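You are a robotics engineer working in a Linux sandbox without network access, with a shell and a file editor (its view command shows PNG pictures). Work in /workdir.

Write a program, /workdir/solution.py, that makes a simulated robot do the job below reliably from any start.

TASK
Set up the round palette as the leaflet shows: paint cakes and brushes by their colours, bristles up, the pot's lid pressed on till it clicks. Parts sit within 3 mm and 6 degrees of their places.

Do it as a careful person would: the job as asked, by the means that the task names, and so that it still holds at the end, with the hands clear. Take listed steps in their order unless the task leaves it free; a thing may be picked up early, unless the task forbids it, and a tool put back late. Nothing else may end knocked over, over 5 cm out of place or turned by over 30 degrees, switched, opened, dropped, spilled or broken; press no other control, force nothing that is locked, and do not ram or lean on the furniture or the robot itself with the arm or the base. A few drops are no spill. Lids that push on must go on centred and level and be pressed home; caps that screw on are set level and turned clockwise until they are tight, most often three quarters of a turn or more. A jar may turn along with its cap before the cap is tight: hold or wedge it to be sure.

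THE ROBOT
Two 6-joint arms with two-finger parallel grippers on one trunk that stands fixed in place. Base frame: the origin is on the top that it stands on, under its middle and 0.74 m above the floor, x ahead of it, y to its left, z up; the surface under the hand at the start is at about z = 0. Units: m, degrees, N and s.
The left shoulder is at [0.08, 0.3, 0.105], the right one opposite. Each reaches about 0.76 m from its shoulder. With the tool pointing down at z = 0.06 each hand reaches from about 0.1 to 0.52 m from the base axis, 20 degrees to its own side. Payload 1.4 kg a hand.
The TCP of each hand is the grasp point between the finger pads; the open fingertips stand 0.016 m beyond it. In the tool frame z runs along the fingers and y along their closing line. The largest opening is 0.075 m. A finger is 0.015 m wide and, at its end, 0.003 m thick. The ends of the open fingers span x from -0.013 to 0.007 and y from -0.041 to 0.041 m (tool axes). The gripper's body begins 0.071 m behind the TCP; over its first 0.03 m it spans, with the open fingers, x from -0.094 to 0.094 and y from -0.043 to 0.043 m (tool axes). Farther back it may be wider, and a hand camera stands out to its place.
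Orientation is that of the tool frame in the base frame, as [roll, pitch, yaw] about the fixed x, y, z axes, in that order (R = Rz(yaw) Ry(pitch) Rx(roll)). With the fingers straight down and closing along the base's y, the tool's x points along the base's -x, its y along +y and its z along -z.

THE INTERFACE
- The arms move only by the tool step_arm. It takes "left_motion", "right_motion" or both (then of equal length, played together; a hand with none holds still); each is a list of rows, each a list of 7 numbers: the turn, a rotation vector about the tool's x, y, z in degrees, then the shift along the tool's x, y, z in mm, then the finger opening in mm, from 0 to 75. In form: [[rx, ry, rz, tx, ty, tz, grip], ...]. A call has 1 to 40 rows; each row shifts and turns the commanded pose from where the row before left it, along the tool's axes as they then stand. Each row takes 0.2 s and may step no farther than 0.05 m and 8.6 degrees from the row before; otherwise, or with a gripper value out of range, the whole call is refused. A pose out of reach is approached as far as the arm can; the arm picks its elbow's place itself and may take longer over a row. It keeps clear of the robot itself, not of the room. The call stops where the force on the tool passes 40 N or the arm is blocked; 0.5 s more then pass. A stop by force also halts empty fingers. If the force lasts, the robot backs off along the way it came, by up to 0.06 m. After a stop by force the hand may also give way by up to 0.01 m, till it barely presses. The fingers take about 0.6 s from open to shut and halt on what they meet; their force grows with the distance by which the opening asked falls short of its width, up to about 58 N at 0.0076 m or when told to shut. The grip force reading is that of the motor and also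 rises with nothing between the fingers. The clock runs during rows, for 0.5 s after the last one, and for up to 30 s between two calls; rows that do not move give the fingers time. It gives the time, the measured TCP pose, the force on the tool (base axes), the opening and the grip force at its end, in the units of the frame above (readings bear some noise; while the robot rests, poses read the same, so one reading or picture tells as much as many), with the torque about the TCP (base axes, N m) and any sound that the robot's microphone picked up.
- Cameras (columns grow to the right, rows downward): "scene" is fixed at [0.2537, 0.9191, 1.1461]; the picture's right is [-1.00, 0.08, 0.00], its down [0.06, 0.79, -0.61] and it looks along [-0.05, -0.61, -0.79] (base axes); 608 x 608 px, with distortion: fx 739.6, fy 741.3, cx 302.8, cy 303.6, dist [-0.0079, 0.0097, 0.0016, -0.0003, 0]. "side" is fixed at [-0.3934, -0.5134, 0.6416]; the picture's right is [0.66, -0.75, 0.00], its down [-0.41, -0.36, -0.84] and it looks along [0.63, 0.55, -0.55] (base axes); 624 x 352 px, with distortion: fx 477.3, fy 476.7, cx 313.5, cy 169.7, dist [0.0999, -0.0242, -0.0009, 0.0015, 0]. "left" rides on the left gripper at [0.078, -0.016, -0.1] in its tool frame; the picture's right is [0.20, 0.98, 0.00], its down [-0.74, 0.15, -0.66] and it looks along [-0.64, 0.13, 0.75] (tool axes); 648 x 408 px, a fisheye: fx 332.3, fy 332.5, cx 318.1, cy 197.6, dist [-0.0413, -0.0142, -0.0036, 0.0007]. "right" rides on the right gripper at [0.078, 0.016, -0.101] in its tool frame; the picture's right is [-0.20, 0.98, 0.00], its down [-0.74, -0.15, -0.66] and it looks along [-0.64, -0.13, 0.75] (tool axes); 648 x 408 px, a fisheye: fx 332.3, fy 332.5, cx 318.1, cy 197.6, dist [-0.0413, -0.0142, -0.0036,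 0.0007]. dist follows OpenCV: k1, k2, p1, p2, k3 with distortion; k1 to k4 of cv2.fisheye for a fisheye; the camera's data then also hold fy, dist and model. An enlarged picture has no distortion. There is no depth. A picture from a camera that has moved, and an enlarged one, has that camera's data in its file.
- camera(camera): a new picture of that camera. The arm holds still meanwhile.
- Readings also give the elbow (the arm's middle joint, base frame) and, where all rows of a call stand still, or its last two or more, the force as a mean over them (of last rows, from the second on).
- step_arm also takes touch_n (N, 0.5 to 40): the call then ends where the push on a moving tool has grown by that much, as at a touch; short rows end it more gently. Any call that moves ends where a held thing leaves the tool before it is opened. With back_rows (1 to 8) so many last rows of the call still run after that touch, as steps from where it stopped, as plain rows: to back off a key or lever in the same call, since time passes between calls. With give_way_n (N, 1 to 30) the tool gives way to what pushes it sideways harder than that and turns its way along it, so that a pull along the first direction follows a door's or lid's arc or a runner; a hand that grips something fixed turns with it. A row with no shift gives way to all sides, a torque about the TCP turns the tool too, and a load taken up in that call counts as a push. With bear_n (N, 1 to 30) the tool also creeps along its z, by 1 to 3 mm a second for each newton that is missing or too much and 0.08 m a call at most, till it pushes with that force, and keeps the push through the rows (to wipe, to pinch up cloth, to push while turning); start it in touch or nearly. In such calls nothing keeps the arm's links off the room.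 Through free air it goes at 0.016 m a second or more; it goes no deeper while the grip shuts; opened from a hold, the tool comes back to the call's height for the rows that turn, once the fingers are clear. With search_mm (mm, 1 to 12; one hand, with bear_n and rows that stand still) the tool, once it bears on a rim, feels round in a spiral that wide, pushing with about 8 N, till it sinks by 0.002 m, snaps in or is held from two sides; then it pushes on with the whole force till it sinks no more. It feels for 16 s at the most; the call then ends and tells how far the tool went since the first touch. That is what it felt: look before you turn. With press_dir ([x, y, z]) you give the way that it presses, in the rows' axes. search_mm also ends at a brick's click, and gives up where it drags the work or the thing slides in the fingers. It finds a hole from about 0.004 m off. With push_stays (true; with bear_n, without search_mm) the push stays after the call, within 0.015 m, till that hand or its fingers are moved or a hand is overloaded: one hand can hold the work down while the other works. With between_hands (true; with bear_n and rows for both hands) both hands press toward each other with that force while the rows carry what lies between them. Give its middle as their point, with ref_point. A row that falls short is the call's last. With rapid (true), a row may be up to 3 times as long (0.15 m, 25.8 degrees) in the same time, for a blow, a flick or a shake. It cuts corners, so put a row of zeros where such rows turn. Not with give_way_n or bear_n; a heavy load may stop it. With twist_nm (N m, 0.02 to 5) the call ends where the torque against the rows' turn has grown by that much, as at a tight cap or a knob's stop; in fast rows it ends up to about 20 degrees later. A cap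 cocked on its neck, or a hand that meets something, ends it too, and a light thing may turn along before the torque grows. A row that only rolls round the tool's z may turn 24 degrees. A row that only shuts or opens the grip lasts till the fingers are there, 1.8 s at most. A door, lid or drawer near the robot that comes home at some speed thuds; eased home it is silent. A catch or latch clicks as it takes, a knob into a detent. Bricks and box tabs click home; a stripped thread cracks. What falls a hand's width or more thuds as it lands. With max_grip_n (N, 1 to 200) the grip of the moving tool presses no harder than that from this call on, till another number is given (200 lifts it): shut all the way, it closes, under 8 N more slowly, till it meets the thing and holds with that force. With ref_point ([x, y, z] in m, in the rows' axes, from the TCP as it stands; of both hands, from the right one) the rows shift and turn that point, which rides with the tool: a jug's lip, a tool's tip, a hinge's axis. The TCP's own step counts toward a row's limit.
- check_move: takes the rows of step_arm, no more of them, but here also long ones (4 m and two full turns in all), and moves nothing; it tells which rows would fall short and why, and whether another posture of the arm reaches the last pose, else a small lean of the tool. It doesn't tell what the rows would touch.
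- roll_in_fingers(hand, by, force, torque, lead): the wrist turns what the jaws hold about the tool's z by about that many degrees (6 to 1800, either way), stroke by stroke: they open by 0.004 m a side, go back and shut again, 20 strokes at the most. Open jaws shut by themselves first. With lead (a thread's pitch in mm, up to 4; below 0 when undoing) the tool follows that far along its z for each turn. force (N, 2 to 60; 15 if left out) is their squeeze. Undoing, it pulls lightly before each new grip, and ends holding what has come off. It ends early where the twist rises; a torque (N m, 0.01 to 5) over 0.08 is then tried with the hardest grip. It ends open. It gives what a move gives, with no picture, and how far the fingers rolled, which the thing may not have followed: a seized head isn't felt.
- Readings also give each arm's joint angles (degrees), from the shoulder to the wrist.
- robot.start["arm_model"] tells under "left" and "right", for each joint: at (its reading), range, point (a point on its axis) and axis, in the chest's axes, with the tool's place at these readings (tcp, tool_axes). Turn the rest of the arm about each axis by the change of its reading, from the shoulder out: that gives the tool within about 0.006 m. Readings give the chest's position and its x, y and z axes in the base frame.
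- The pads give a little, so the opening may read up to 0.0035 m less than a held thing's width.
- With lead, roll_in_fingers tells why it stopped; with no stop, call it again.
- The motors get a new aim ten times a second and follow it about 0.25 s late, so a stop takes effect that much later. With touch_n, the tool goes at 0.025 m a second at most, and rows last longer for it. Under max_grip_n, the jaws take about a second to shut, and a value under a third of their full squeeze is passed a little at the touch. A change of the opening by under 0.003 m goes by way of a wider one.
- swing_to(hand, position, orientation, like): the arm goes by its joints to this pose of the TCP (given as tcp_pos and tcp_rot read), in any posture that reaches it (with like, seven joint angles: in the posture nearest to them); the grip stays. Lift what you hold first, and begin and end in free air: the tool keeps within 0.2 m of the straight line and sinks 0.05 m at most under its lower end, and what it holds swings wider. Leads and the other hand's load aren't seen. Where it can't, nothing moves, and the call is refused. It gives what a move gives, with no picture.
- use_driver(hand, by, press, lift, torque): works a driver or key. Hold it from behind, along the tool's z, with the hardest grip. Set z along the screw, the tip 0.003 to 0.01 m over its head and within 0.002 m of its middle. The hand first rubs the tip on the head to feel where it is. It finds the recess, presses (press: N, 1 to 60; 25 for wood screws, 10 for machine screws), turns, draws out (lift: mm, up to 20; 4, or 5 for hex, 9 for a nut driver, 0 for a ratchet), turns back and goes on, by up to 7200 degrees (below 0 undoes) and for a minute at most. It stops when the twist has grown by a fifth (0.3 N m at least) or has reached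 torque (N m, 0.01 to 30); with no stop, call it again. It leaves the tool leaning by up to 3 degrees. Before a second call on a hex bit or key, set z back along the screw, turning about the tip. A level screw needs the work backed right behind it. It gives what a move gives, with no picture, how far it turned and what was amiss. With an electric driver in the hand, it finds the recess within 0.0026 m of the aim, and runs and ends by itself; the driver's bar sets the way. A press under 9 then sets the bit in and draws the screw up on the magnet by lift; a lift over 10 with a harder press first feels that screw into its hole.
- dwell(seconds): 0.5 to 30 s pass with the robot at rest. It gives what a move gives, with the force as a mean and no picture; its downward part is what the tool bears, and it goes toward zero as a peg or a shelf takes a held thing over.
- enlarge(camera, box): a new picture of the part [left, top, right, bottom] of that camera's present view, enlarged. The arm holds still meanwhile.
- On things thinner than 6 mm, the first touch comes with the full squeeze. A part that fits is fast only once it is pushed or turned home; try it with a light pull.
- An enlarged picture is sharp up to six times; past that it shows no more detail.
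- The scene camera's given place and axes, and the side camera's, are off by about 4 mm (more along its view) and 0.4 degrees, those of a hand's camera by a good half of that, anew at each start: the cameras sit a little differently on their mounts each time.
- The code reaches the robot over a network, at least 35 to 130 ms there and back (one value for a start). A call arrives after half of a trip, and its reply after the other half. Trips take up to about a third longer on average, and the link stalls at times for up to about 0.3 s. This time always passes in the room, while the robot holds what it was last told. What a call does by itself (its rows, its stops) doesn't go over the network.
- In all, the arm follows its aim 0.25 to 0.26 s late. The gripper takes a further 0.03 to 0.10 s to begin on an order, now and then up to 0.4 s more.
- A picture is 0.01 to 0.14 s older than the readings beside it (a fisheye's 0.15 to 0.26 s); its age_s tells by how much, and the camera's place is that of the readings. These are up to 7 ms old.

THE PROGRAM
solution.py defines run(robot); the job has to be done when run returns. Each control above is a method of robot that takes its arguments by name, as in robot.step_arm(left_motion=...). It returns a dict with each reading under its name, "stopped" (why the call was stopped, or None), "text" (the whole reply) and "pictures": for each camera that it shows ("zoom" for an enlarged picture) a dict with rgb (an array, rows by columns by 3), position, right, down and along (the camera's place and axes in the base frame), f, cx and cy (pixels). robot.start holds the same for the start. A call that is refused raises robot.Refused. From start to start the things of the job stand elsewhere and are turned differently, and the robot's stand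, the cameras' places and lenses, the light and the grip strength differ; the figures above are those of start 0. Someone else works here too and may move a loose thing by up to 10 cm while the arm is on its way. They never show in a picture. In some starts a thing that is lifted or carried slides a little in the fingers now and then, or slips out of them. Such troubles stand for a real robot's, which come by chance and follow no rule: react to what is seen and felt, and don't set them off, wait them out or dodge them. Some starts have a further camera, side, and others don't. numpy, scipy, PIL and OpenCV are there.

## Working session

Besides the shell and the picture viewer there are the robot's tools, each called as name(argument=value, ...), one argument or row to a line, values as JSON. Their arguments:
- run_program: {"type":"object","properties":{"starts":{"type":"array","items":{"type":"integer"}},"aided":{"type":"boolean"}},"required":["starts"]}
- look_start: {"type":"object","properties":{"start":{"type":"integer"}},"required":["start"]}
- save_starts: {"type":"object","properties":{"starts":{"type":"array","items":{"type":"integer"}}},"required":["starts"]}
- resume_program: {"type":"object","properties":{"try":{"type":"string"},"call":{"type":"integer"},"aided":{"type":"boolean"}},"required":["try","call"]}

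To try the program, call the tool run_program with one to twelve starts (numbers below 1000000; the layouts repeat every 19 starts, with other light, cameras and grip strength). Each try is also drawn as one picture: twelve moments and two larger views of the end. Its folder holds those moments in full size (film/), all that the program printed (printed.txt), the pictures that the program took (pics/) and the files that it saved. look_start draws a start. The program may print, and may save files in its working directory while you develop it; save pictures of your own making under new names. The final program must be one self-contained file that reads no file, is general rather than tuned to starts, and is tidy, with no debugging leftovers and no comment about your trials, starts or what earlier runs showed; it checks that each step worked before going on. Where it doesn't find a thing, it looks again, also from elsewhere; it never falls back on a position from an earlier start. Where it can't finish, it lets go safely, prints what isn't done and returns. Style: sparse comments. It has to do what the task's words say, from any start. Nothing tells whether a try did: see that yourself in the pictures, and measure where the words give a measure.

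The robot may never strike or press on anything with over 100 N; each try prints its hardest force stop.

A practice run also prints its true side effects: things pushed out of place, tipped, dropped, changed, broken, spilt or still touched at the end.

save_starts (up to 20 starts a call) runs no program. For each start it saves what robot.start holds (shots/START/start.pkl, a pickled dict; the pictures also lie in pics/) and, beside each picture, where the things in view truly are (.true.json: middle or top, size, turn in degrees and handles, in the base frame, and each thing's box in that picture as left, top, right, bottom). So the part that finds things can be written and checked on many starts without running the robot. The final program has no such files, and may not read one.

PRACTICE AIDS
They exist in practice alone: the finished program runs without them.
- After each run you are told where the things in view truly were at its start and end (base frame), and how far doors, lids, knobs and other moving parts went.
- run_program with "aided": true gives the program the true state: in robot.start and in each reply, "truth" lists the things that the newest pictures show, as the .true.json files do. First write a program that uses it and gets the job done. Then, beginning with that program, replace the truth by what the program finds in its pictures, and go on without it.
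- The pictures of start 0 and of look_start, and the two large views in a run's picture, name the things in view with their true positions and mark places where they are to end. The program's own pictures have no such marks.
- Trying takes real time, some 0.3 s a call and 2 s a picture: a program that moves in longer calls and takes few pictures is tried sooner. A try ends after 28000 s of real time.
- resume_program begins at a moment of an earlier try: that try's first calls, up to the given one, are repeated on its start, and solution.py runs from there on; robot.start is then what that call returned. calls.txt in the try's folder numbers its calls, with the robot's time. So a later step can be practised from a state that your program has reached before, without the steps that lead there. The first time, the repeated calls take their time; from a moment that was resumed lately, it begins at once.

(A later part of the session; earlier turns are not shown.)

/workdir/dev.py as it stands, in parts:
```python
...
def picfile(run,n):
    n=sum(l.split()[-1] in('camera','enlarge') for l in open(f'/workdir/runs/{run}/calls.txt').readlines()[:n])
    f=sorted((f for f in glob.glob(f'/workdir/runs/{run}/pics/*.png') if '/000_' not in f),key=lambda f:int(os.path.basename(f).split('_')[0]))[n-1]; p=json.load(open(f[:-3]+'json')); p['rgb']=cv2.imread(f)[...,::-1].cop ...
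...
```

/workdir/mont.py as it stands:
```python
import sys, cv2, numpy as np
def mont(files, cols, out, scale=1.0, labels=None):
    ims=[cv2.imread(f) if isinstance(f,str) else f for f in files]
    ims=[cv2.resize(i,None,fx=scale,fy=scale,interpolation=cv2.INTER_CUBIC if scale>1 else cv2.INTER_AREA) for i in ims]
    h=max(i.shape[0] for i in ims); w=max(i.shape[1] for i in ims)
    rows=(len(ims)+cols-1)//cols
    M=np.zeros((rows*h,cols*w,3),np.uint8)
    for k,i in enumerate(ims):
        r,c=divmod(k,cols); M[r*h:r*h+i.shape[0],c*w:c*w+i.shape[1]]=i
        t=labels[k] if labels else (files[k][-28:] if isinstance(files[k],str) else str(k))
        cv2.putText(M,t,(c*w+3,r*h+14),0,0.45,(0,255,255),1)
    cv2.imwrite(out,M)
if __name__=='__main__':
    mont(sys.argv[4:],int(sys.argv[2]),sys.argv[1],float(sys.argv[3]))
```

```bash
cd /workdir && rm -f .gitignore; mkdir -p old/s009 && cp src/* old/s009/; grep -nE "=====|SETBACK|found|STOP|TEXT|REFUSED" runs/009_start18/dev.log | cut -c1-190 | head -75
```

```text
1:found pot [0.4061 0.1719 0.0401] tilt 0 ['0.71'] 11
2:found blue brush [ 0.2641 -0.4513  0.0285] tilt 89 ['0.68'] 11
3:found yellow brush [ 0.2646 -0.4974  0.0283] tilt 90 ['0.77', '0.41'] 11
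4:found red brush [ 0.2639 -0.4045  0.0257] tilt 89 ['0.66'] 11
5:found dish [ 0.4908 -0.0413  0.021 ] tilt 0 ['0.73'] 11
6:found lid [ 0.493  -0.3015  0.0184] tilt 0 ['0.77'] 11
7:found pink cake [0.179  0.2608 0.0201] tilt 0 ['0.88'] 11
8:found red cake [ 0.2383 -0.2635  0.02  ] tilt 0 ['0.91'] 11
9:found orange cake [ 0.2413 -0.3244  0.0201] tilt 0 ['0.87'] 11
10:found yellow cake [ 0.2955 -0.3422  0.0201] tilt 0 ['0.78'] 11
11:found green cake [ 0.3174 -0.2547  0.0201] tilt 0 ['0.90'] 11
12:found teal cake [0.2932 0.1407 0.0201] tilt 0 ['0.94'] 11
13:found blue cake [0.2257 0.0946 0.02  ] tilt 0 ['0.95'] 11
14:found purple cake [0.3303 0.3195 0.0201] tilt 0 ['0.93'] 11
15:found white cake [0.297  0.228  0.0201] tilt 0 ['0.74', '0.48'] 11
16:found grey cake [0.319  0.0737 0.0199] tilt 0 ['0.91'] 11
17:found black cake [0.183  0.1879 0.02  ] tilt 0 ['0.87'] 11
18:found brown cake [0.1519 0.1209 0.0081] tilt 0 ['0.85'] 11
19:===== pink cake call 72 cost 33 ('left', True, np.float64(0.044), array([-22., -41., 150.,  57., -12., -43.]), array([-47.,  49.,  50.,  63.,  -7., -28.]))
37:===== red cake call 91 cost 44 ('right', False, np.float64(0.044), array([ 23., -13., 136.,  56.,   0., -54.]), array([ 70.,   1., 127.,  51.,   0.,  43.]))
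41:found red cake [ 0.3181 -0.2993  0.0199] tilt 0 ['0.94'] 1
42:SETBACK red cake it has been moved call 94
44:===== red cake call 99 cost 7 ('right', True, np.float64(0.044), array([  9.,   1., 124.,  54.,   0., -77.]), array([  46.,   33.,   80.,   67.,    0., -100.]))
69:===== orange cake call 120 cost 4 ('right', True, np.float64(0.044), array([ -9.,  -7., 132.,  55.,   1.,   5.]), array([ 53.,  30.,  83.,  65.,   0., -93.]))
89:===== yellow cake call 140 cost 3 ('right', True, np.float64(0.044), array([ -0.,  -5., 130.,  54.,   1., -87.]), array([ 59.,  23.,  95.,  62.,   0., -97.]))
108:===== green cake call 161 cost 4 ('right', True, np.float64(0.044), array([  0.,   2., 123.,  54.,   0.,  84.]), array([ 17.,  -1., 123.,  57.,   0.,  90.]))
115:SETBACK green cake it cannot be set in as it is held call 172
120:found green cake [ 0.317  -0.2881  0.02  ] tilt 0 ['0.91'] 1
121:===== green cake call 181 cost 4 ('right', True, np.float64(0.044), array([ -7.,   2., 123.,  54.,   0.,  77.]), array([ 17.,  -1., 123.,  57.,   0.,  90.]))
137:===== teal cake call 199 cost 22 ('right', True, np.float64(0.044), array([  69.,   47.,   59.,   70.,    6., -107.]), array([ 11.,  13., 109.,  59.,  -5.,  75.]))
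160:===== blue cake call 222 cost 5 ('right', True, np.float64(0.044), array([ 74.,  34.,  80.,  65.,   0., -93.]), array([21., 28., 87., 64.,  0., 25.]))
178:===== purple cake call 242 cost 37 ('left', False, np.float64(0.044), array([ 13.,   4., 122.,  55.,  -0., -89.]), array([-61.,   4., 121.,  55.,   1.,  87.]))
189:found purple cake [0.2288 0.08   0.0198] tilt 0 ['0.88'] 1
190:===== purple cake call 264 cost 32 ('left', False, np.float64(0.044), array([-61.,   4., 121.,  55.,   1.,  87.]), array([-61.,   4., 121.,  55.,   1.,  87.]))
205:found purple cake [0.2272 0.0791 0.0198] tilt 0 ['0.87'] 1
206:===== purple cake call 281 cost 32 ('left', False, np.float64(0.044), array([-61.,   4., 121.,  55.,   1.,  87.]), array([-61.,   4., 121.,  55.,   1.,  87.]))
221:found purple cake [0.2272 0.08   0.0198] tilt 0 ['0.85'] 1
222:===== purple cake call 300 cost 32 ('left', False, np.float64(0.044), array([-61.,   4., 121.,  55.,   1.,  87.]), array([-61.,   4., 121.,  55.,   1.,  87.]))
238:found purple cake [0.2269 0.079  0.0198] tilt 0 ['0.85'] 1
239:===== purple cake call 319 cost 32 ('left', False, np.float64(0.044), array([-62.,   4., 121.,  55.,   1.,  87.]), array([-61.,   4., 121.,  55.,   1.,  87.]))
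255:found purple cake [0.2294 0.0789 0.0198] tilt 0 ['0.88'] 1
256:===== purple cake call 338 cost 32 ('left', False, np.float64(0.044), array([-61.,   4., 120.,  55.,   1.,  87.]), array([-61.,   4., 121.,  55.,   1.,  87.]))
272:found purple cake [0.2277 0.0786 0.0198] tilt 0 ['0.84'] 1
273:===== purple cake call 357 cost 32 ('left', False, np.float64(0.044), array([-61.,   4., 121.,  55.,   1.,  87.]), array([-61.,   4., 121.,  55.,   1.,  87.]))
289:found purple cake [0.2274 0.0784 0.0198] tilt 0 ['0.87'] 1
290:===== purple cake call 377 cost 32 ('left', False, np.float64(0.044), array([-61.,   4., 121.,  55.,   1.,  87.]), array([-61.,   4., 121.,  55.,   1.,  87.]))
305:found purple cake [0.2282 0.0803 0.0198] tilt 0 ['0.88'] 1
306:===== purple cake call 396 cost 32 ('left', False, np.float64(0.044), array([-61.,   4., 121.,  55.,   1.,  87.]), array([-61.,   4., 121.,  55.,   1.,  87.]))
322:found purple cake [0.2262 0.0804 0.0197] tilt 0 ['0.84'] 1
323:===== purple cake call 415 cost 32 ('left', False, np.float64(0.044), array([-61.,   4., 121.,  55.,   1.,  87.]), array([-61.,   4., 121.,  55.,   1.,  87.]))
338:found purple cake [0.2282 0.0796 0.0198] tilt 0 ['0.83'] 1
339:===== purple cake call 434 cost 32 ('left', False, np.float64(0.044), array([-61.,   4., 121.,  55.,   1.,  87.]), array([-61.,   4., 121.,  55.,   1.,  87.]))
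355:found purple cake [0.2285 0.0813 0.02  ] tilt 0 ['0.93'] 1
357:===== purple cake call 460 cost 32 ('left', False, np.float64(0.044), array([-61.,   4., 121.,  55.,   1.,  87.]), array([-61.,   4., 121.,  55.,   1.,  87.]))
373:found purple cake [0.2275 0.0791 0.0197] tilt 0 ['0.86'] 1
374:===== white cake call 479 cost 2 ('left', True, np.float64(0.044), array([ -8.,   2., 124.,  55.,   0., -70.]), array([-66.,  22.,  95.,  62.,   1.,  92.]))
393:===== grey cake call 499 cost 4 ('left', True, np.float64(0.044), array([-34.,  19., 103.,  58.,   1., -86.]), array([-72.,  31.,  82.,  67.,   1.,  76.]))
411:===== black cake call 518 cost 10 ('left', True, np.float64(0.044), array([-38., -11., 135.,  56.,   1., -19.]), array([-74.,  37.,  71.,  70.,   1., 104.]))
470:===== brown cake call 561 cost 36 ('left', True, np.float64(0.044), array([-66., -17., 141.,  45., -14., -57.]), array([-69.,  48.,  53.,  61.,  -2., -13.]))
493:===== dish call 584 cost 47 ('left', True, np.float64(0.056), array([-40.,  47.,  61.,  43.,  -9., -20.]), array([-65.,  21.,  98.,  32., -12., -26.]))
515:===== pot call 607 cost 29 ('left', True, np.float64(0.064), array([-20.,  14., 102.,  46.,   0.,  -2.]), array([-54.,  39.,  62.,  60.,   2.,   2.]))
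539:===== lid call 632 cost 91 ('right', False, np.float64(0.07), array([-0., 29., 89., 43.,  0.,  4.]), array([ 78., -12., 138.,  35.,   6.,  21.]))
549:found lid [ 0.1241 -0.0628  0.0017] tilt 8 ['0.57'] 1
551:===== lid call 655 cost 28 ('right', True, np.float64(0.07), array([ 74.,  20., 109.,  65.,  -2.,  11.]), array([ 31.,  15.,  95.,  69.,   0., 102.]))
553:SETBACK lid it has been moved call 657
554:===== lid call 658 cost 18 ('right', True, np.float64(0.07), array([ 70.,   3., 125.,  50.,   0.,  44.]), array([ 31.,  15.,  95.,  69.,   0., 102.]))
580:===== lid call 689 cost 34 ('right', True, np.float64(0.07), array([39., 21., 86., 66., -1., -8.]), array([37., 21., 87., 65.,  1.,  9.]))
598:===== lid call 713 cost 34 ('right', True, np.float64(0.07), array([37., 21., 87., 65.,  0.,  4.]), array([37., 21., 87., 65.,  1.,  9.]))
616:===== lid call 736 cost 34 ('right', True, np.float64(0.07), array([  44.,   15.,   95.,   69.,    1., -102.]), array([ 31.,  15.,  95.,  69.,   0., 102.]))
637:===== lid call 763 cost 34 ('right', True, np.float64(0.07), array([39., 21., 86., 66., -1., -8.]), array([37., 21., 87., 65.,  1.,  9.]))
654:===== blue brush call 783 cost 31 ('right', True, np.float64(0.026000000000000002), array([-27.,  26., 100.,  73.,  10., -21.]), array([  1., -11., 143.,   8., -61., -44.]))
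666:SETBACK blue brush the palette is not in sight call 797
667:===== blue brush call 797 cost 20 ('right', True, np.float64(0.026000000000000002), array([ 11., -12., 119.,  44., -40., -46.]), array([ 11.,  -9., 129.,  31., -41., -47.]))
672:SETBACK blue brush the grasp missed call 807
674:found blue brush [ 0.3845 -0.0889  0.0337] tilt 101 ['0.84', '0.63'] 2
```

```bash
cd /workdir && sed -n '411,470p;539,598p' runs/009_start18/dev.log | cut -c1-170
```

```text
===== black cake call 518 cost 10 ('left', True, np.float64(0.044), array([-38., -11., 135.,  56.,   1., -19.]), array([-74.,  37.,  71.,  70.,   1., 104.]))
  confirm purple cake 0.95 colour 0.4 [ 1.4023 -0.5261  0.0788] 0.0
  confirm black cake 0.89 colour 0.6 [ 0.6487 -0.0914 -0.3478] 0.0
  confirm brown cake 0.95 colour 0.2 [ 0.3434 -0.2103 -0.16  ] 0.0
  confirm black cake 0.84 colour 0.3 [-0.1712 -0.3656  0.0214] 0.0
  confirm brown cake 0.95 colour 0.3 [ 0.0486 -0.5773 -0.2153] 0.0
  lower 7.1 [ 0.1688 -1.1632  8.1342] [0.1 1.1 1. ]
  lower -0.0 [-1.0125  0.1711  0.0495] [-1.2  0.   0.7]
  gripped 0.0287 [-0.9049  0.2757 -0.4475] [-0.5  0.   0.1]
  held 0.89 [ 0.1857  0.5436  0.2063 -0.0073  0.2136 -0.0025] 0.0287
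  held 0.81 [ 1.4177 -0.3543  0.4795 -0.0159 -0.0225  0.0007] 0.0287
  palette 0.97 106 [ 0.1255 -0.0774 -1.2469  0.0355  0.0757 -0.0012]
  off [ 1.5512  0.8443 28.7842]
  held 0.77 [ 11.9527  -2.4764 -10.0574  -0.0136 -32.7767  -0.0342] 0.0287
  palette 0.96 94 [ 0.3036  0.068  -0.789   0.0208  0.0311  0.0643]
  off [ 5.6098  3.3321 22.1825]
  held 0.91 [-4.4436  2.167  14.7718  0.0409 34.6783  0.0054] 0.0287
  palette 0.97 146 [ 1.8729  2.0749 -2.3359  0.0875  0.2666  0.3279]
  off [ 3.3591 -2.4419  7.0437]
  held 0.86 [-0.0734  0.1503 -0.1857 -0.0014 -0.1342 -0.0003] 0.0287
  palette 0.98 103 [-0.5459  0.1515 -2.2293 -0.0475  0.3065  0.0354]
  off [ 4.4639 -0.1374  5.7892]
  lower -0.7 [2.568  0.1268 3.5427] [ 0.3 -0.5 12.6]
  held 0.74 [ 11.7653  -2.5535  -8.8517   0.0339 -13.872   -0.0165] 0.0287
  palette 0.96 85 [ 0.1142 -0.1955 -1.3546  0.0621  0.1162  0.0105]
  off [ 5.7821  1.5532 16.6244]
  held 0.69 [-0.9765  0.7423  0.123   0.0035 -0.0371  0.0106] 0.0287
  palette 0.97 109 [-1.3868  0.11   -1.7092 -0.0004  0.2919  0.0125]
  off [ 3.8509  1.2863 14.1806]
  held 0.73 [ 0.0757  0.3162 -0.0193 -0.0054  0.0166  0.0037] 0.0287
  palette 0.97 109 [-1.491  -0.2993 -2.6663  0.0104  0.4185 -0.025 ]
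  off [ 3.807   1.4119 14.0583]
  held 0.74 [-0.3772  0.0774  0.1829 -0.0094 -0.0174 -0.0014] 0.0287
  palette 0.95 109 [-1.9994 -0.4154 -3.0669  0.0528  0.4482 -0.0779]
  off [ 3.7465  1.3007 13.745 ]
  lower 4.5 [ 2.9676  1.3967 12.3145] [ 2.6  3.2 13.6]
  search 0.013537187136299943 .0, 104.6, 70.5, 90.5, 0.5]
right_elbow: [0.0381, -0.2604, 0.3609]
left joints allow a turn about the tool's z of: [10.0, -220.0]
the left tool went since the first touch: [0.001, -0.0026, -0.0002]
chest position: [0.0001, -0.0, 0.1049]
chest axes: [[1.0, 0.0, 0.0], [0.0, 1.0, 0.0], [0.0, 0.0, 1.0]]
  held 0.73 [-7.3708  1.1962 10.7321 -0.0127 15.8954  0.0057] 0.0287
  palette 0.94 112 [-3.8454 -3.3433 -2.3616 -0.3744  0.3688 -0.1868]
  off [-0.28   -0.6625  2.9817]
  held 0.72 [ 4.2916 -1.216  -5.5923  0.001   4.4925 -0.0088] 0.0287
  palette 0.74 85 [-3.662  -6.4916 -0.9563 -0.1697  0.1866  2.4388]
  off [3.9478 0.4213 8.3734]
  held 0.83 [-4.6998  1.5564  5.6817 -0.0116 -2.9557 -0.0031] 0.0287
  palette 0.98 82 [ 2.725   2.3506 -1.1979  0.0768  0.0938  0.2039]
  off [-15.8933 -18.7821   8.8383]
  held 0.78 [ 0.0943  0.0443 -0.0469  0.0015 -0.0502 -0.0003] 0.0287
  palette 0.96 93 [ 2.7321  2.2109 -0.4842  0.0419  0.0321  0.1766]
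  off [-2.3191  0.1728 21.7701]
  lower 12.8 [ 0.3877  0.3951 12.6893] [ 1.1 -2.6  0.6]
  lower 3.7 [ 0.8648 -1.2714  4.3407] [-0.6  1.9 -0.2]
  lower -0.7 [ 0.4285  0.2745 -0.4399] [ 1.4 -3.2  2.1]
  palette 0.96 85 [ 2.8064  2.3358 -1.1283  0.1234  0.0639  0.2302]
  judge black cake 0.85 [-0.0499  0.1955 -0.0063] tilt 0.3 colour 0.4
===== brown cake call 561 cost 36 ('left', True, np.float64(0.044), array([-66., -17., 141.,  45., -14., -57.]), array([-69.,  48.,  53.,  61.,  -2., -13.]))
===== lid call 632 cost 91 ('right', False, np.float64(0.07), array([-0., 29., 89., 43.,  0.,  4.]), array([ 78., -12., 138.,  35.,   6.,  21.]))
  confirm lid 0.92 colour 0.4 [-0.8172 -1.9685  0.329 ] 0.0
  confirm lid 0.89 colour 0.7 [-0.0708  1.8687  0.0363] 0.0
  lower 6.3 [-0.4957  0.3223  7.7977] [ 0.8 -0.3  0.5]
  lower -0.0 [ 0.4722  0.8734 -0.394 ] [ 0.3 -0.1  0.5]
  gripped 0.0552 [ 0.9543  1.1661 -0.9986] [-0.3 -0.6  0.1]
  held 0.97 [-0.7336  0.9361  0.1012  0.0956 -0.6038 -0.0318] 0.0552
  held 0.91 [ 0.05   -0.8859 -0.163   0.1393 -0.0162 -0.0407] 0.0552
  lower 11.9 [-0.2915  0.9058  9.7685] [ 0.8 -0.1  0.3]
  lower -0.0 [ 0.7211 -0.1161  2.2784] [-0.2  0.9  1.2]
found lid [ 0.1241 -0.0628  0.0017] tilt 8 ['0.57'] 1
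  confirm lid 0.62 colour 0.8 [-4.8713 -6.4497  6.1893] 7.4
===== lid call 655 cost 28 ('right', True, np.float64(0.07), array([ 74.,  20., 109.,  65.,  -2.,  11.]), array([ 31.,  15.,  95.,  69.,   0., 102.]))
  confirm lid 0.77 colour 1.5 [-0.6085 -2.3316 -1.3938] 14.9
SETBACK lid it has been moved call 657
===== lid call 658 cost 18 ('right', True, np.float64(0.07), array([ 70.,   3., 125.,  50.,   0.,  44.]), array([ 31.,  15.,  95.,  69.,   0., 102.]))
  confirm lid 0.77 colour 0.5 [-0.8402  0.8261  0.1902] 0.0
  confirm lid 0.79 colour 0.6 [-0.3711  0.2485 -0.0214] 0.0
  lower 7.1 [-2.0172  1.0416  6.705 ] [-0.4  0.1  0.7]
  lower -0.0 [-0.0346  0.0987  0.8932] [-0.3 -0.3  0.7]
  gripped 0.0552 [0.5604 0.7893 0.2953] [0.  0.5 0.2]
  held 0.87 [-0.9832  0.3613 -0.2386  0.0678 -0.4982  0.0003] 0.0552
  held 0.95 [ 0.9462  0.9946  0.1427  0.0206 -0.1075 -0.0032] 0.0552
  palette 0.98 113 [ 2.2921  3.6069 -0.6354  0.017  -0.0381  0.4854]
  off [-3.1238 -1.8897 29.5112]
  held 0.95 [ 0.1443 -0.2977  0.336  -0.0498  0.0235 -0.0002] 0.0552
  palette 0.96 118 [ 2.6192  2.831  -0.7026  0.0431 -0.0348  0.3143]
  off [-0.4763  0.7209 14.7881]
  lower 5.8 [ 0.9058 -0.1961  4.9498] [1.4 1.  1. ]
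  lower -0.7 [-0.1957  0.763   3.2086] [ 1.3 -0.8  8.8]
  press [-0.3934  0.9978  2.0081] [ 2.2 -0.6  9.1] None None []
  press [-0.5964  1.4599  1.0902] [ 0.8 -2.5 12.9] None None []
  press [-0.8103  1.708   0.0713] [ 2.  -2.7 16.7] None None []
  press [-1.1842  2.0363 -1.3311] [-0.2 -2.5 17. ] None None []
  press [-1.2913  2.3629 -3.2484] [ 0.2 -3.3 16.9] None None []
  press [-1.5603  2.4597 -4.1365] [ 0.7 -3.5 16.4] None None []
  press [-1.432   2.6545 -5.3525] [ 0.4 -3.7 18.6] None None []
  press [-1.3926  3.0281 -5.9675] [-1.  -4.4 23.2] None None []
  palette 0.86 111 [ 2.5348  2.3848 -0.3594  0.0206 -0.1208  0.3261]
  judge lid 0.88 [-0.2758  0.4393  2.9206] tilt 0.9 colour 0.6
  confirm lid 0.93 colour 1.2 [-0.2298 -0.4023  3.806 ] 0.5
===== lid call 689 cost 34 ('right', True, np.float64(0.07), array([39., 21., 86., 66., -1., -8.]), array([37., 21., 87., 65.,  1.,  9.]))
  confirm lid 0.88 colour 0.3 [-0.4076  0.2078 -0.0259] 1.7
  confirm lid 0.87 colour 0.4 [ 0.1239  0.0669 -0.3803] 0.9
  lower 6.9 [-0.6958  1.4169  6.3406] [1.4 0.8 0.2]
  lower -0.0 [ 0.4278 -0.4688  2.3776] [-0.4 -0.2  0.5]
  gripped 0.0547 [ 0.7174 -0.4763 -0.8236] [ 0.5 -0.1  1.2]
  held 0.88 [ 0.633  -0.04    0.0727 -0.0023  0.1853  0.0002] 0.0547
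  held 0.90 [-0.1594  0.4745 -0.0497  0.0368  0.1092 -0.005 ] 0.0547
  palette 0.96 136 [ 3.0299  2.5021 -0.2931  0.0429 -0.1452  0.1276]
  off [-3.9419 -0.3142 26.4742]
  held 0.93 [ 0.1838  0.4112  0.0078  0.0121  0.1732 -0.0024] 0.0547
  palette 0.94 127 [ 2.7163  2.4839 -0.3595  0.0817 -0.0585  0.2057]
  off [ 0.5049 -0.671  16.6449]
  lower 7.7 [0.7434 0.0691 6.9193] [ 0.6 -0.1  0.4]
  lower -0.7 [-0.5078 -0.7294  2.4019] [1.2 1.4 8.5]
  palette 0.90 138 [ 2.7186  2.6583 -0.0961  0.0396 -0.0351  0.2617]
  judge lid 0.85 [-0.2872 -0.6769  2.7355] tilt 0.7 colour 0.3
  confirm lid 0.90 colour 0.8 [ 0.3409 -0.1222  2.9012] 0.8
===== lid call 713 cost 34 ('right', True, np.float64(0.07), array([37., 21., 87., 65.,  0.,  4.]), array([37., 21., 87., 65.,  1.,  9.]))
```

```bash
cd /workdir && grep -il click runs/009*/dev.log; sed -n '654,667p' runs/009_start18/dev.log | cut -c1-170; cat > pics.py <<'E'
from dev import *
def calls(run): return [l.split()[-1] for l in open(f'/workdir/runs/{run}/calls.txt')]
def picnums(run,a,b):
    c=calls(run); return [n for n in range(a,min(b,len(c))+1) if c[n-1] in('camera','enlarge')]
if __name__=='__main__':
    run=sys.argv[1]; ims=[]; ns=[]
    for spec in sys.argv[2].split(','):
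        a,b=(map(int,spec.split('-')) if '-' in spec else (int(spec),)*2)
        ns+=picnums(run,a,b)
    for n in ns:
        im=picfile(run,n)['rgb'][...,::-1].copy()
        if im.shape[:2]!=(408,648):
            im=cv2.resize(im,(int(im.shape[1]*408/im.shape[0]),408),interpolation=cv2.INTER_AREA)[:,:648]; im=cv2.copyMakeBorder(im,0,0,0,648-im.shape[1],cv2.BORDER_CONSTANT)
        cv2.putText(im,str(n),(40,24),0,.8,(255,255,255),2); ims.append(im)
    print(ns); mont(ims,int(sys.argv[3]) if len(sys.argv)>3 else 2,'v/a.png',float(sys.argv[4]) if len(sys.argv)>4 else 1.0)
E
python3 pics.py 009_start18 530-533,672-676,686-689,783-797 3 0.8
```

```text
===== blue brush call 783 cost 31 ('right', True, np.float64(0.026000000000000002), array([-27.,  26., 100.,  73.,  10., -21.]), array([  1., -11., 143.,   8., -61., -44.
  confirm blue brush 0.95 colour 0.6 [ 0.0177  0.2163 -2.3048] 0.5
  confirm red brush 0.86 colour 0.7 [-0.2889  0.5562 -0.8022] 1.9
  confirm blue brush 0.94 colour 0.6 [-0.8051 -0.7081 -0.1736] 1.0
  confirm red brush 0.85 colour 0.6 [-0.7128 -0.2874 -0.3065] 0.8
  lower 13.5 [ 0.577   1.0603 14.5285] [ 0.4  0.8 -0.1]
  lower 5.5 [-0.6413 -0.6888  5.135 ] [ 1.2 -0.8  0.3]
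  lower -0.0 [ 0.1299 -0.1834  1.6568] [-1.2 -0.7  0.3]
  gripped 0.011 [ 0.3803  0.3007 -1.1315] [-0.3 -0.1  0.2]
  held 0.88 [-0.0261  0.4634 -1.0827  0.0078  0.1185 -0.0212] 0.011
  held 0.89 [-0.2463 -0.6333  0.1371  0.0253 -0.0249 -0.0629] 0.011
  palette 0.98 28 [ 1.6697  1.4283  0.1743 -0.0392  0.0271  0.3163]
SETBACK blue brush the palette is not in sight call 797
===== blue brush call 797 cost 20 ('right', True, np.float64(0.026000000000000002), array([ 11., -12., 119.,  44., -40., -46.]), array([ 11.,  -9., 129.,  31., -41., -47.
[530, 532, 672, 687, 689, 783, 785, 787, 795, 797]
```

View /workdir/v/a.png

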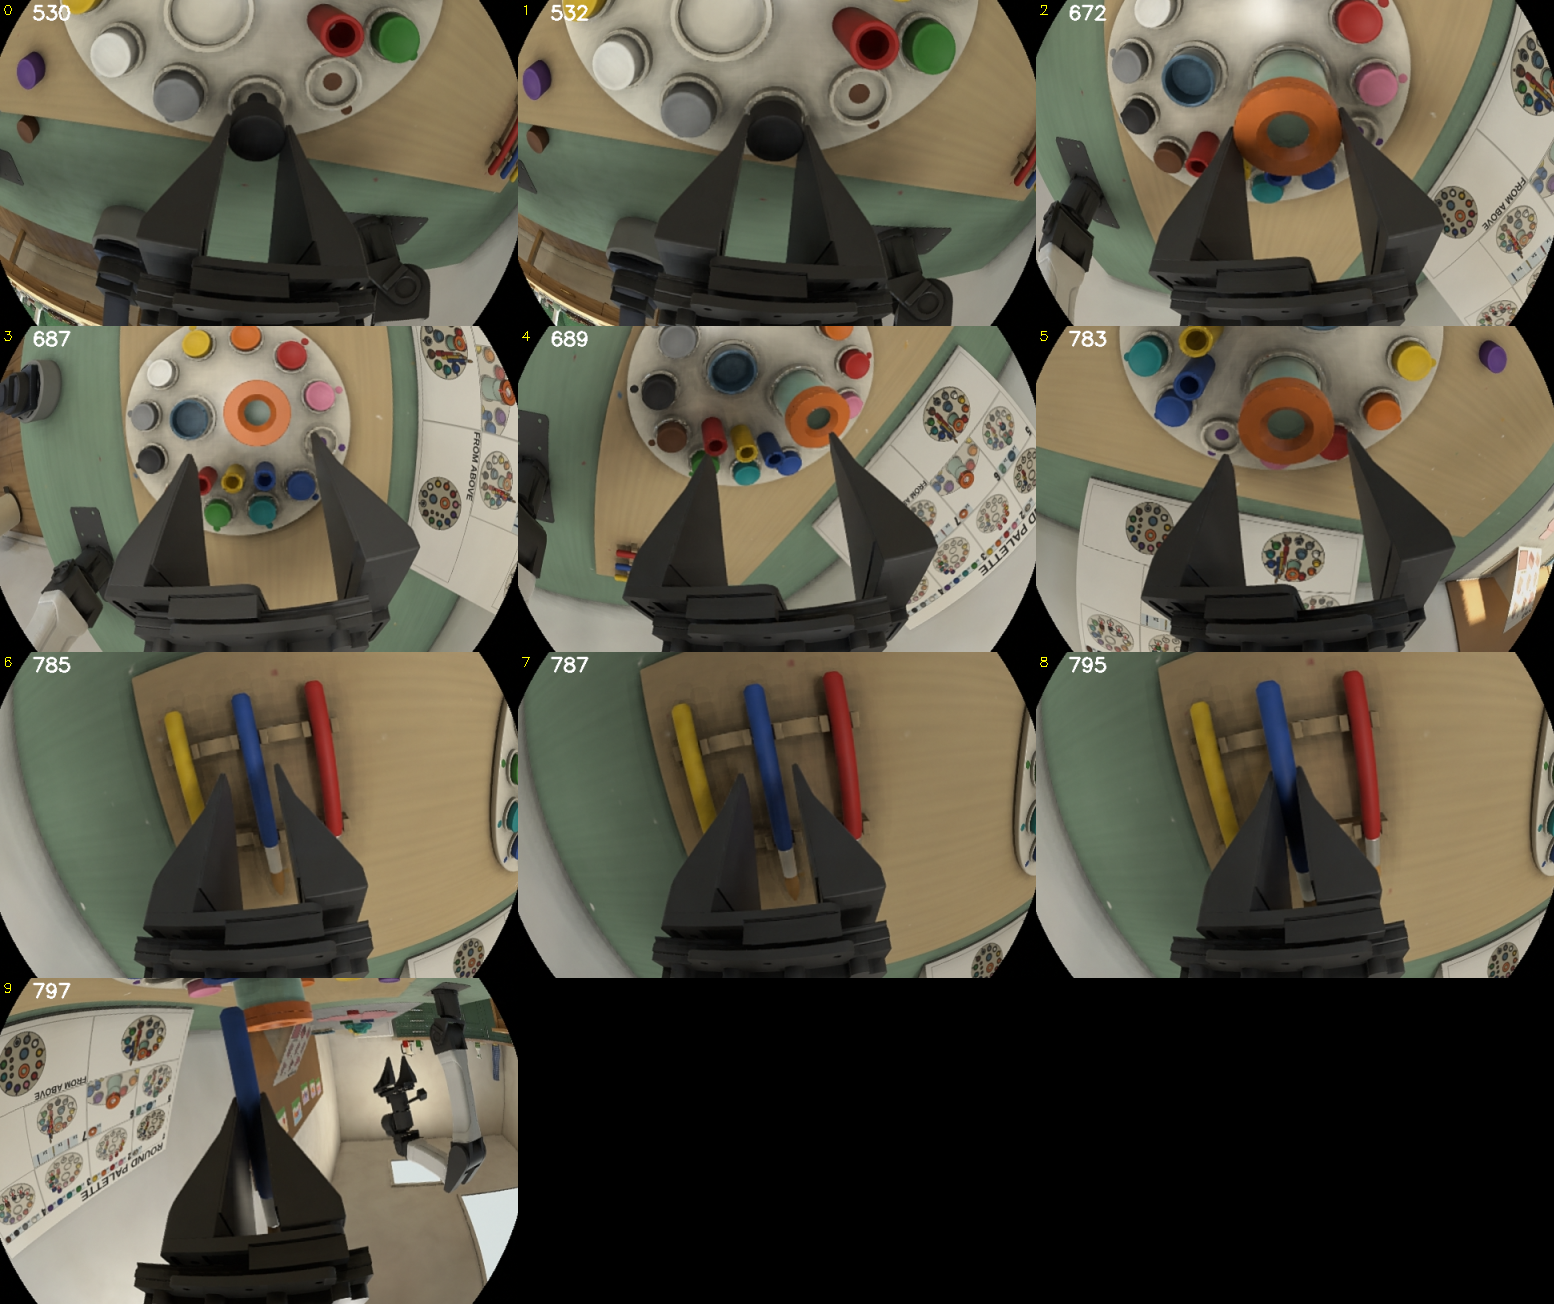

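```bash
cd /workdir && for k in 18 15 9 0; do echo == $k; awk '/=====/{p=$2" "$3" "$5} /held/{s=$0; gsub(/[\[\]]/," ",s); n=split(s,a," "); if (a[3]^2+a[5]^2>4 || a[7]^2>9 || a[2]<0.6) print p, $0}' runs/009_start$k/dev.log | cut -c1-120 | grep -v "black cake 518" | head -14; grep -E "STOP|TEXT|REFUS" runs/009_start$k/dev.log | cut -c1-200 | head -5; done; grep -E "=====|SETBACK|found" runs/009_start0/dev.log | tail -n +19 | sed 's/np.float64//; s/array//g; s/  */ /g' | cut -c1-130 | awk '!/no clear way/ || c++<3' | head -40
```

```text
== 18
white cake 479   held 0.59 [ 1.0659  0.7372  0.9984 -0.0476 -0.3076 -0.0016] 0.0285
dish call cost   held 0.51 [-1.151  -0.5012 -1.2003 -0.066  -0.8497  0.038 ] 0.041
dish call cost   held 0.52 [ 0.3679  0.1363 -0.3093  0.0022 -0.1787 -0.0018] 0.041
dish call cost   held 0.59 [ 0.6727  0.886  -0.2543 -0.048   0.7941  0.0206] 0.041
dish call cost   held 0.58 [-0.6987  0.1097 -0.1057 -0.0699  0.1393  0.0394] 0.041
dish call cost   held 0.50 [ 0.4879 -0.373  -0.5179  0.0329  0.0756 -0.0187] 0.041
pot call cost   held 0.61 [-0.0338 -0.135  -2.6744 -0.0297 -1.2462  0.0091] 0.0489
== 15
grey cake 514   held 0.57 [ 0.2589 -0.0781 -0.3237 -0.0201 -0.0686  0.0067] 0.029
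dish call cost   held 0.57 [-0.4222 -1.0362  0.0088  0.0239  0.1066  0.006 ] 0.041
dish call cost   held 0.59 [-0.4939 -0.591  -0.4971 -0.0375 -0.469   0.0009] 0.0407
dish call cost   held 0.57 [-0.1705  0.6461 -0.0653 -0.0284 -0.2719 -0.0021] 0.0407
dish call cost   held 0.55 [ 0.0715 -0.3088 -0.0872  0.0277 -0.5176  0.0008] 0.0407
dish call cost   held 0.57 [-0.1611 -0.0819  0.0676  0.0259 -0.3407  0.0004] 0.0407
dish call cost   held 0.59 [-0.408  -0.6596  0.2802 -0.0195 -0.2897  0.0019] 0.041
dish call cost   held 0.55 [-0.4136  0.392   0.1012 -0.0373 -0.1677 -0.0028] 0.041
dish call cost   held 0.59 [-0.7359 -0.3831  0.2464  0.0279 -0.5749  0.0009] 0.041
dish call cost   held 0.54 [-0.1856 -0.1334 -0.4265  0.0038 -0.3131  0.0007] 0.0411
dish call cost   held 0.54 [-0.0807 -0.4414  0.0419 -0.0081 -0.1387  0.0018] 0.0411
dish call cost   held 0.57 [ 0.1136 -0.4241 -0.1253 -0.0022 -0.2924  0.0016] 0.0409
dish call cost   held 0.56 [-0.5175  0.1213 -0.0232 -0.0206 -0.2313 -0.0015] 0.0408
dish call cost   held 0.59 [-0.5754 -0.0135 -0.4091  0.0633 -0.5803  0.0011] 0.0407
== 9
white cake 977   held 0.57 [-0.2885  0.0152 -0.6129 -0.0013  0.2489  0.0001] 0.0288
grey cake 996   held 0.43 [ -4.6347   0.4871   2.1526  -0.0023 -32.592   -0.0068] 0.0289
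grey cake 996   held 0.88 [ 2.2125 -0.7141 -3.5456  0.0312 34.018   0.0119] 0.0289
grey cake 996   held 0.52 [-0.0573 -0.1329 -0.1136  0.0025 -0.0256  0.0006] 0.0289
grey cake 996   held 0.50 [ 0.1001  0.1944 -0.3129  0.0196  0.0929 -0.0017] 0.0289
black cake 1023   held 0.81 [ 11.9089  -2.0361 -10.2176   0.0233 -13.8482   0.002 ] 0.0287
black cake 1023   held 0.78 [-2.6381  0.6943  2.2789  0.0042 -0.2285  0.0068] 0.0287
black cake 1023   held 0.85 [-4.1908  0.7862  4.7804 -0.0062 10.0718  0.0049] 0.0287
black cake 1023   held 0.72 [-2.1657  0.2442  2.3863  0.0178 -0.1835  0.0013] 0.0287
brown cake 1054   held 0.55 [-0.1179 -0.4615 -0.0016 -0.0242 -0.1784  0.0003] 0.0287
brown cake 1054   held 0.58 [-0.055   0.1685  0.4933 -0.0306 -0.2185 -0.0004] 0.0287
brown cake 1054   held 0.56 [-0.084   0.1252  0.2812 -0.0202 -0.1326 -0.0004] 0.0287
dish call cost   held 0.54 [-0.1438  0.0334 -0.1383 -0.033  -0.3317  0.0002] 0.0408
dish call cost   held 0.52 [-0.6934 -0.1566  0.4188  0.0346  0.0602  0.0005] 0.0408
== 0
pink cake 116   held 0.68 [ 11.9189  -1.4351 -15.6233  -0.0014   1.2253  -0.0121] 0.0308
yellow cake 306   held 0.58 [-0.3528  0.1242 -0.526  -0.0316  0.2277 -0.0007] 0.0292
white cake 459   held 0.50 [ 0.0361  1.1086  0.0832 -0.0359 -0.437  -0.0027] 0.0288
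brown cake 532   held 0.54 [-0.6228 -0.2646  0.1145 -0.     20.3845  0.0003] 0.0288
brown cake 532   held 0.89 [-1.9659  1.0108  6.3594 -0.0388 -9.1017 -0.0128] 0.0288
dish call cost   held 0.59 [-0.0261 -0.3496 -0.2208 -0.0089 -0.1874  0.0005] 0.041
dish call cost   held 0.59 [-0.0475  0.051  -1.04   -0.013  -0.49   -0.0002] 0.0409
dish call cost   held 0.29 [-2.85   -1.5952 -0.4239 -0.0855  0.3444  0.0049] 0.0409
dish call cost   held 0.51 [-2.2167  0.2966  1.6586 -0.0616 -0.9922 -0.0026] 0.0409
dish call cost   held 0.40 [  4.4204  -0.8738  -1.3671  -0.0092 -22.5526  -0.0025] 0.041
dish call cost   held 0.60 [-6.188   1.3027  6.64    0.032  17.9682 -0.0006] 0.041
dish call cost   held 0.40 [  5.2536  -0.4718  -3.3596  -0.0132 -20.4171  -0.0054] 0.0407
dish call cost   held 0.49 [-0.9657  0.2826  0.3935 -0.0538 -1.5475 -0.0026] 0.0407
dish call cost   held 0.49 [-1.3733  0.2429  0.795  -0.053  -1.5527 -0.0024] 0.0409
TEXT call 85 ["left hand out of reach, approached as far as the arm can: row 2 (row 2: the arm would meet the robot's body; short by 0.003 m and 0.0 degrees)", "left joints allow a turn about the tool
TEXT call 88 ["left hand out of reach, approached as far as the arm can: row 4 (row 4: the arm would meet the robot's body; short by 0.006 m and 0.0 degrees)", "left joints allow a turn about the tool
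TEXT call 90 ["left hand out of reach, approached as far as the arm can: row 2 (row 2: the arm would meet the robot's body; short by 0.005 m and 1.0 degrees)", "left joints allow a turn about the tool
TEXT call 92 ["left hand out of reach, approached as far as the arm can: row 2 (row 2: the arm would meet the robot's body; short by 0.003 m and 1.0 degrees)", "left joints allow a turn about the tool
TEXT call 102 ["left hand out of reach, approached as far as the arm can: row 4 (row 4: the arm would meet the robot's body; short by 0.005 m and 0.0 degrees)", "left joints allow a turn about the too
===== pink cake call 79 cost 32 ('left', True, (0.044), ([ 87., -28., 152., 52., 45., 80.]), ([-44., 34., 79., 65., -3., 102.]))
found white cake [0.2719 0.3592 0.02 ] tilt 0 ['0.54', '0.87', '0.87'] 1
SETBACK pink cake the fingers met something call 85
===== pink cake call 86 cost 33 ('left', True, (0.044), ([105., -16., 154., 51., 35., -77.]), ([-36., 37., 71., 61., -4., -40.]))
SETBACK pink cake the fingers met something call 92
===== pink cake call 93 cost 57 ('left', True, (0.044), ([ 85., -30., 152., 51., 44., 77.]), ([-44., 34., 79., 65., -3., 102.]))
SETBACK pink cake the fingers met something call 99
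===== pink cake call 100 cost 57 ('left', True, (0.044), ([105., -17., 154., 51., 35., -78.]), ([-36., 37., 71., 61., -4., -40.]))
SETBACK pink cake the fingers met something call 106
===== pink cake call 107 cost 74 ('left', True, (0.044), ([ 93., -19., 150., 50., 50., 58.]), ([-41., 36., 75., 69., 3., 104.]))
SETBACK pink cake it has been moved call 110
===== pink cake call 111 cost 93 ('left', True, (0.044), ([ 95., -12., 147., 53., 53., 61.]), ([-24., 36., 80., 63., 21., -99.]))
SETBACK pink cake there is no room for the fingers call 115
===== pink cake call 116 cost 108 ('left', True, (0.044), ([ 84., -30., 154., 47., 46., 73.]), ([-19., 37., 83., 60., 33., -94.]))
SETBACK pink cake it cannot be set in as it is held call 126
found pink cake [0.1609 0.5113 0.0082] tilt 0 ['0.78'] 1
===== pink cake call 135 cost 8 ('left', True, (0.044), ([ 72., 2., 126., 52., 1., -53.]), ([-41., 36., 75., 69., 3., 104.]))
SETBACK pink cake it cannot be set in as it is held call 145
found pink cake [0.1586 0.5089 0.0065] tilt 9 ['0.97'] 1
===== pink cake call 160 cost 8 ('left', True, (0.044), ([ 71., 2., 126., 52., 1., -44.]), ([-41., 36., 75., 69., 3., 104.]))
SETBACK pink cake it cannot be set in as it is held call 170
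found pink cake [0.157 0.507 0.0082] tilt 0 ['0.77'] 1
===== pink cake call 179 cost 8 ('left', True, (0.044), ([ 71., 2., 126., 52., 1., -44.]), ([-41., 36., 75., 69., 3., 104.]))
SETBACK pink cake it cannot be set in as it is held call 189
found pink cake [0.158 0.5085 0.0059] tilt 8 ['0.97'] 1
===== pink cake call 204 cost 8 ('left', True, (0.044), ([ 71., 2., 126., 52., 1., -44.]), ([-41., 36., 75., 69., 3., 104.]))
SETBACK pink cake it cannot be set in as it is held call 214
found pink cake [0.1574 0.5085 0.008 ] tilt 0 ['0.97'] 1
===== pink cake call 229 cost 8 ('left', True, (0.044), ([ 71., 2., 126., 52., 1., -44.]), ([-41., 36., 75., 69., 3., 104.]))
SETBACK pink cake it cannot be set in as it is held call 239
===== red cake call 248 cost 21 ('right', True, (0.044), ([ 21., -17., 140., 52., -7., 88.]), ([ 58., 48., 53., 72., 5., -105.]))
SETBACK red cake it cannot be set in as it is held call 260
found red cake [ 0.2314 -0.1638 0.02 ] tilt 0 ['0.88'] 1
===== red cake call 269 cost 20 ('right', True, (0.044), ([ 56., -11., 135., 51., 5., -87.]), ([ 58., 48., 53., 72., 5., -105.]))
===== orange cake call 287 cost 18 ('right', True, (0.044), ([ 44., -21., 144., 52., -1., 31.]), ([52., 49., 51., 75., -1., 99.]))
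===== yellow cake call 306 cost 8 ('right', True, (0.044), ([ 22., -7., 131., 51., -1., -92.]), ([ 67., 43., 61., 70., -1., -96.])
SETBACK yellow cake it cannot be set in as it is held call 316
found yellow cake [ 0.2958 -0.4039 0.0266] tilt 47 ['0.47', '0.64'] 1
found yellow cake [ 0.2688 -0.2125 0.0202] tilt 0 ['0.71'] 2
===== yellow cake call 331 cost 6 ('right', True, (0.044), ([ 27., -0., 125., 51., -1., -26.]), ([ 67., 43., 61., 70., -1., -96.])
```

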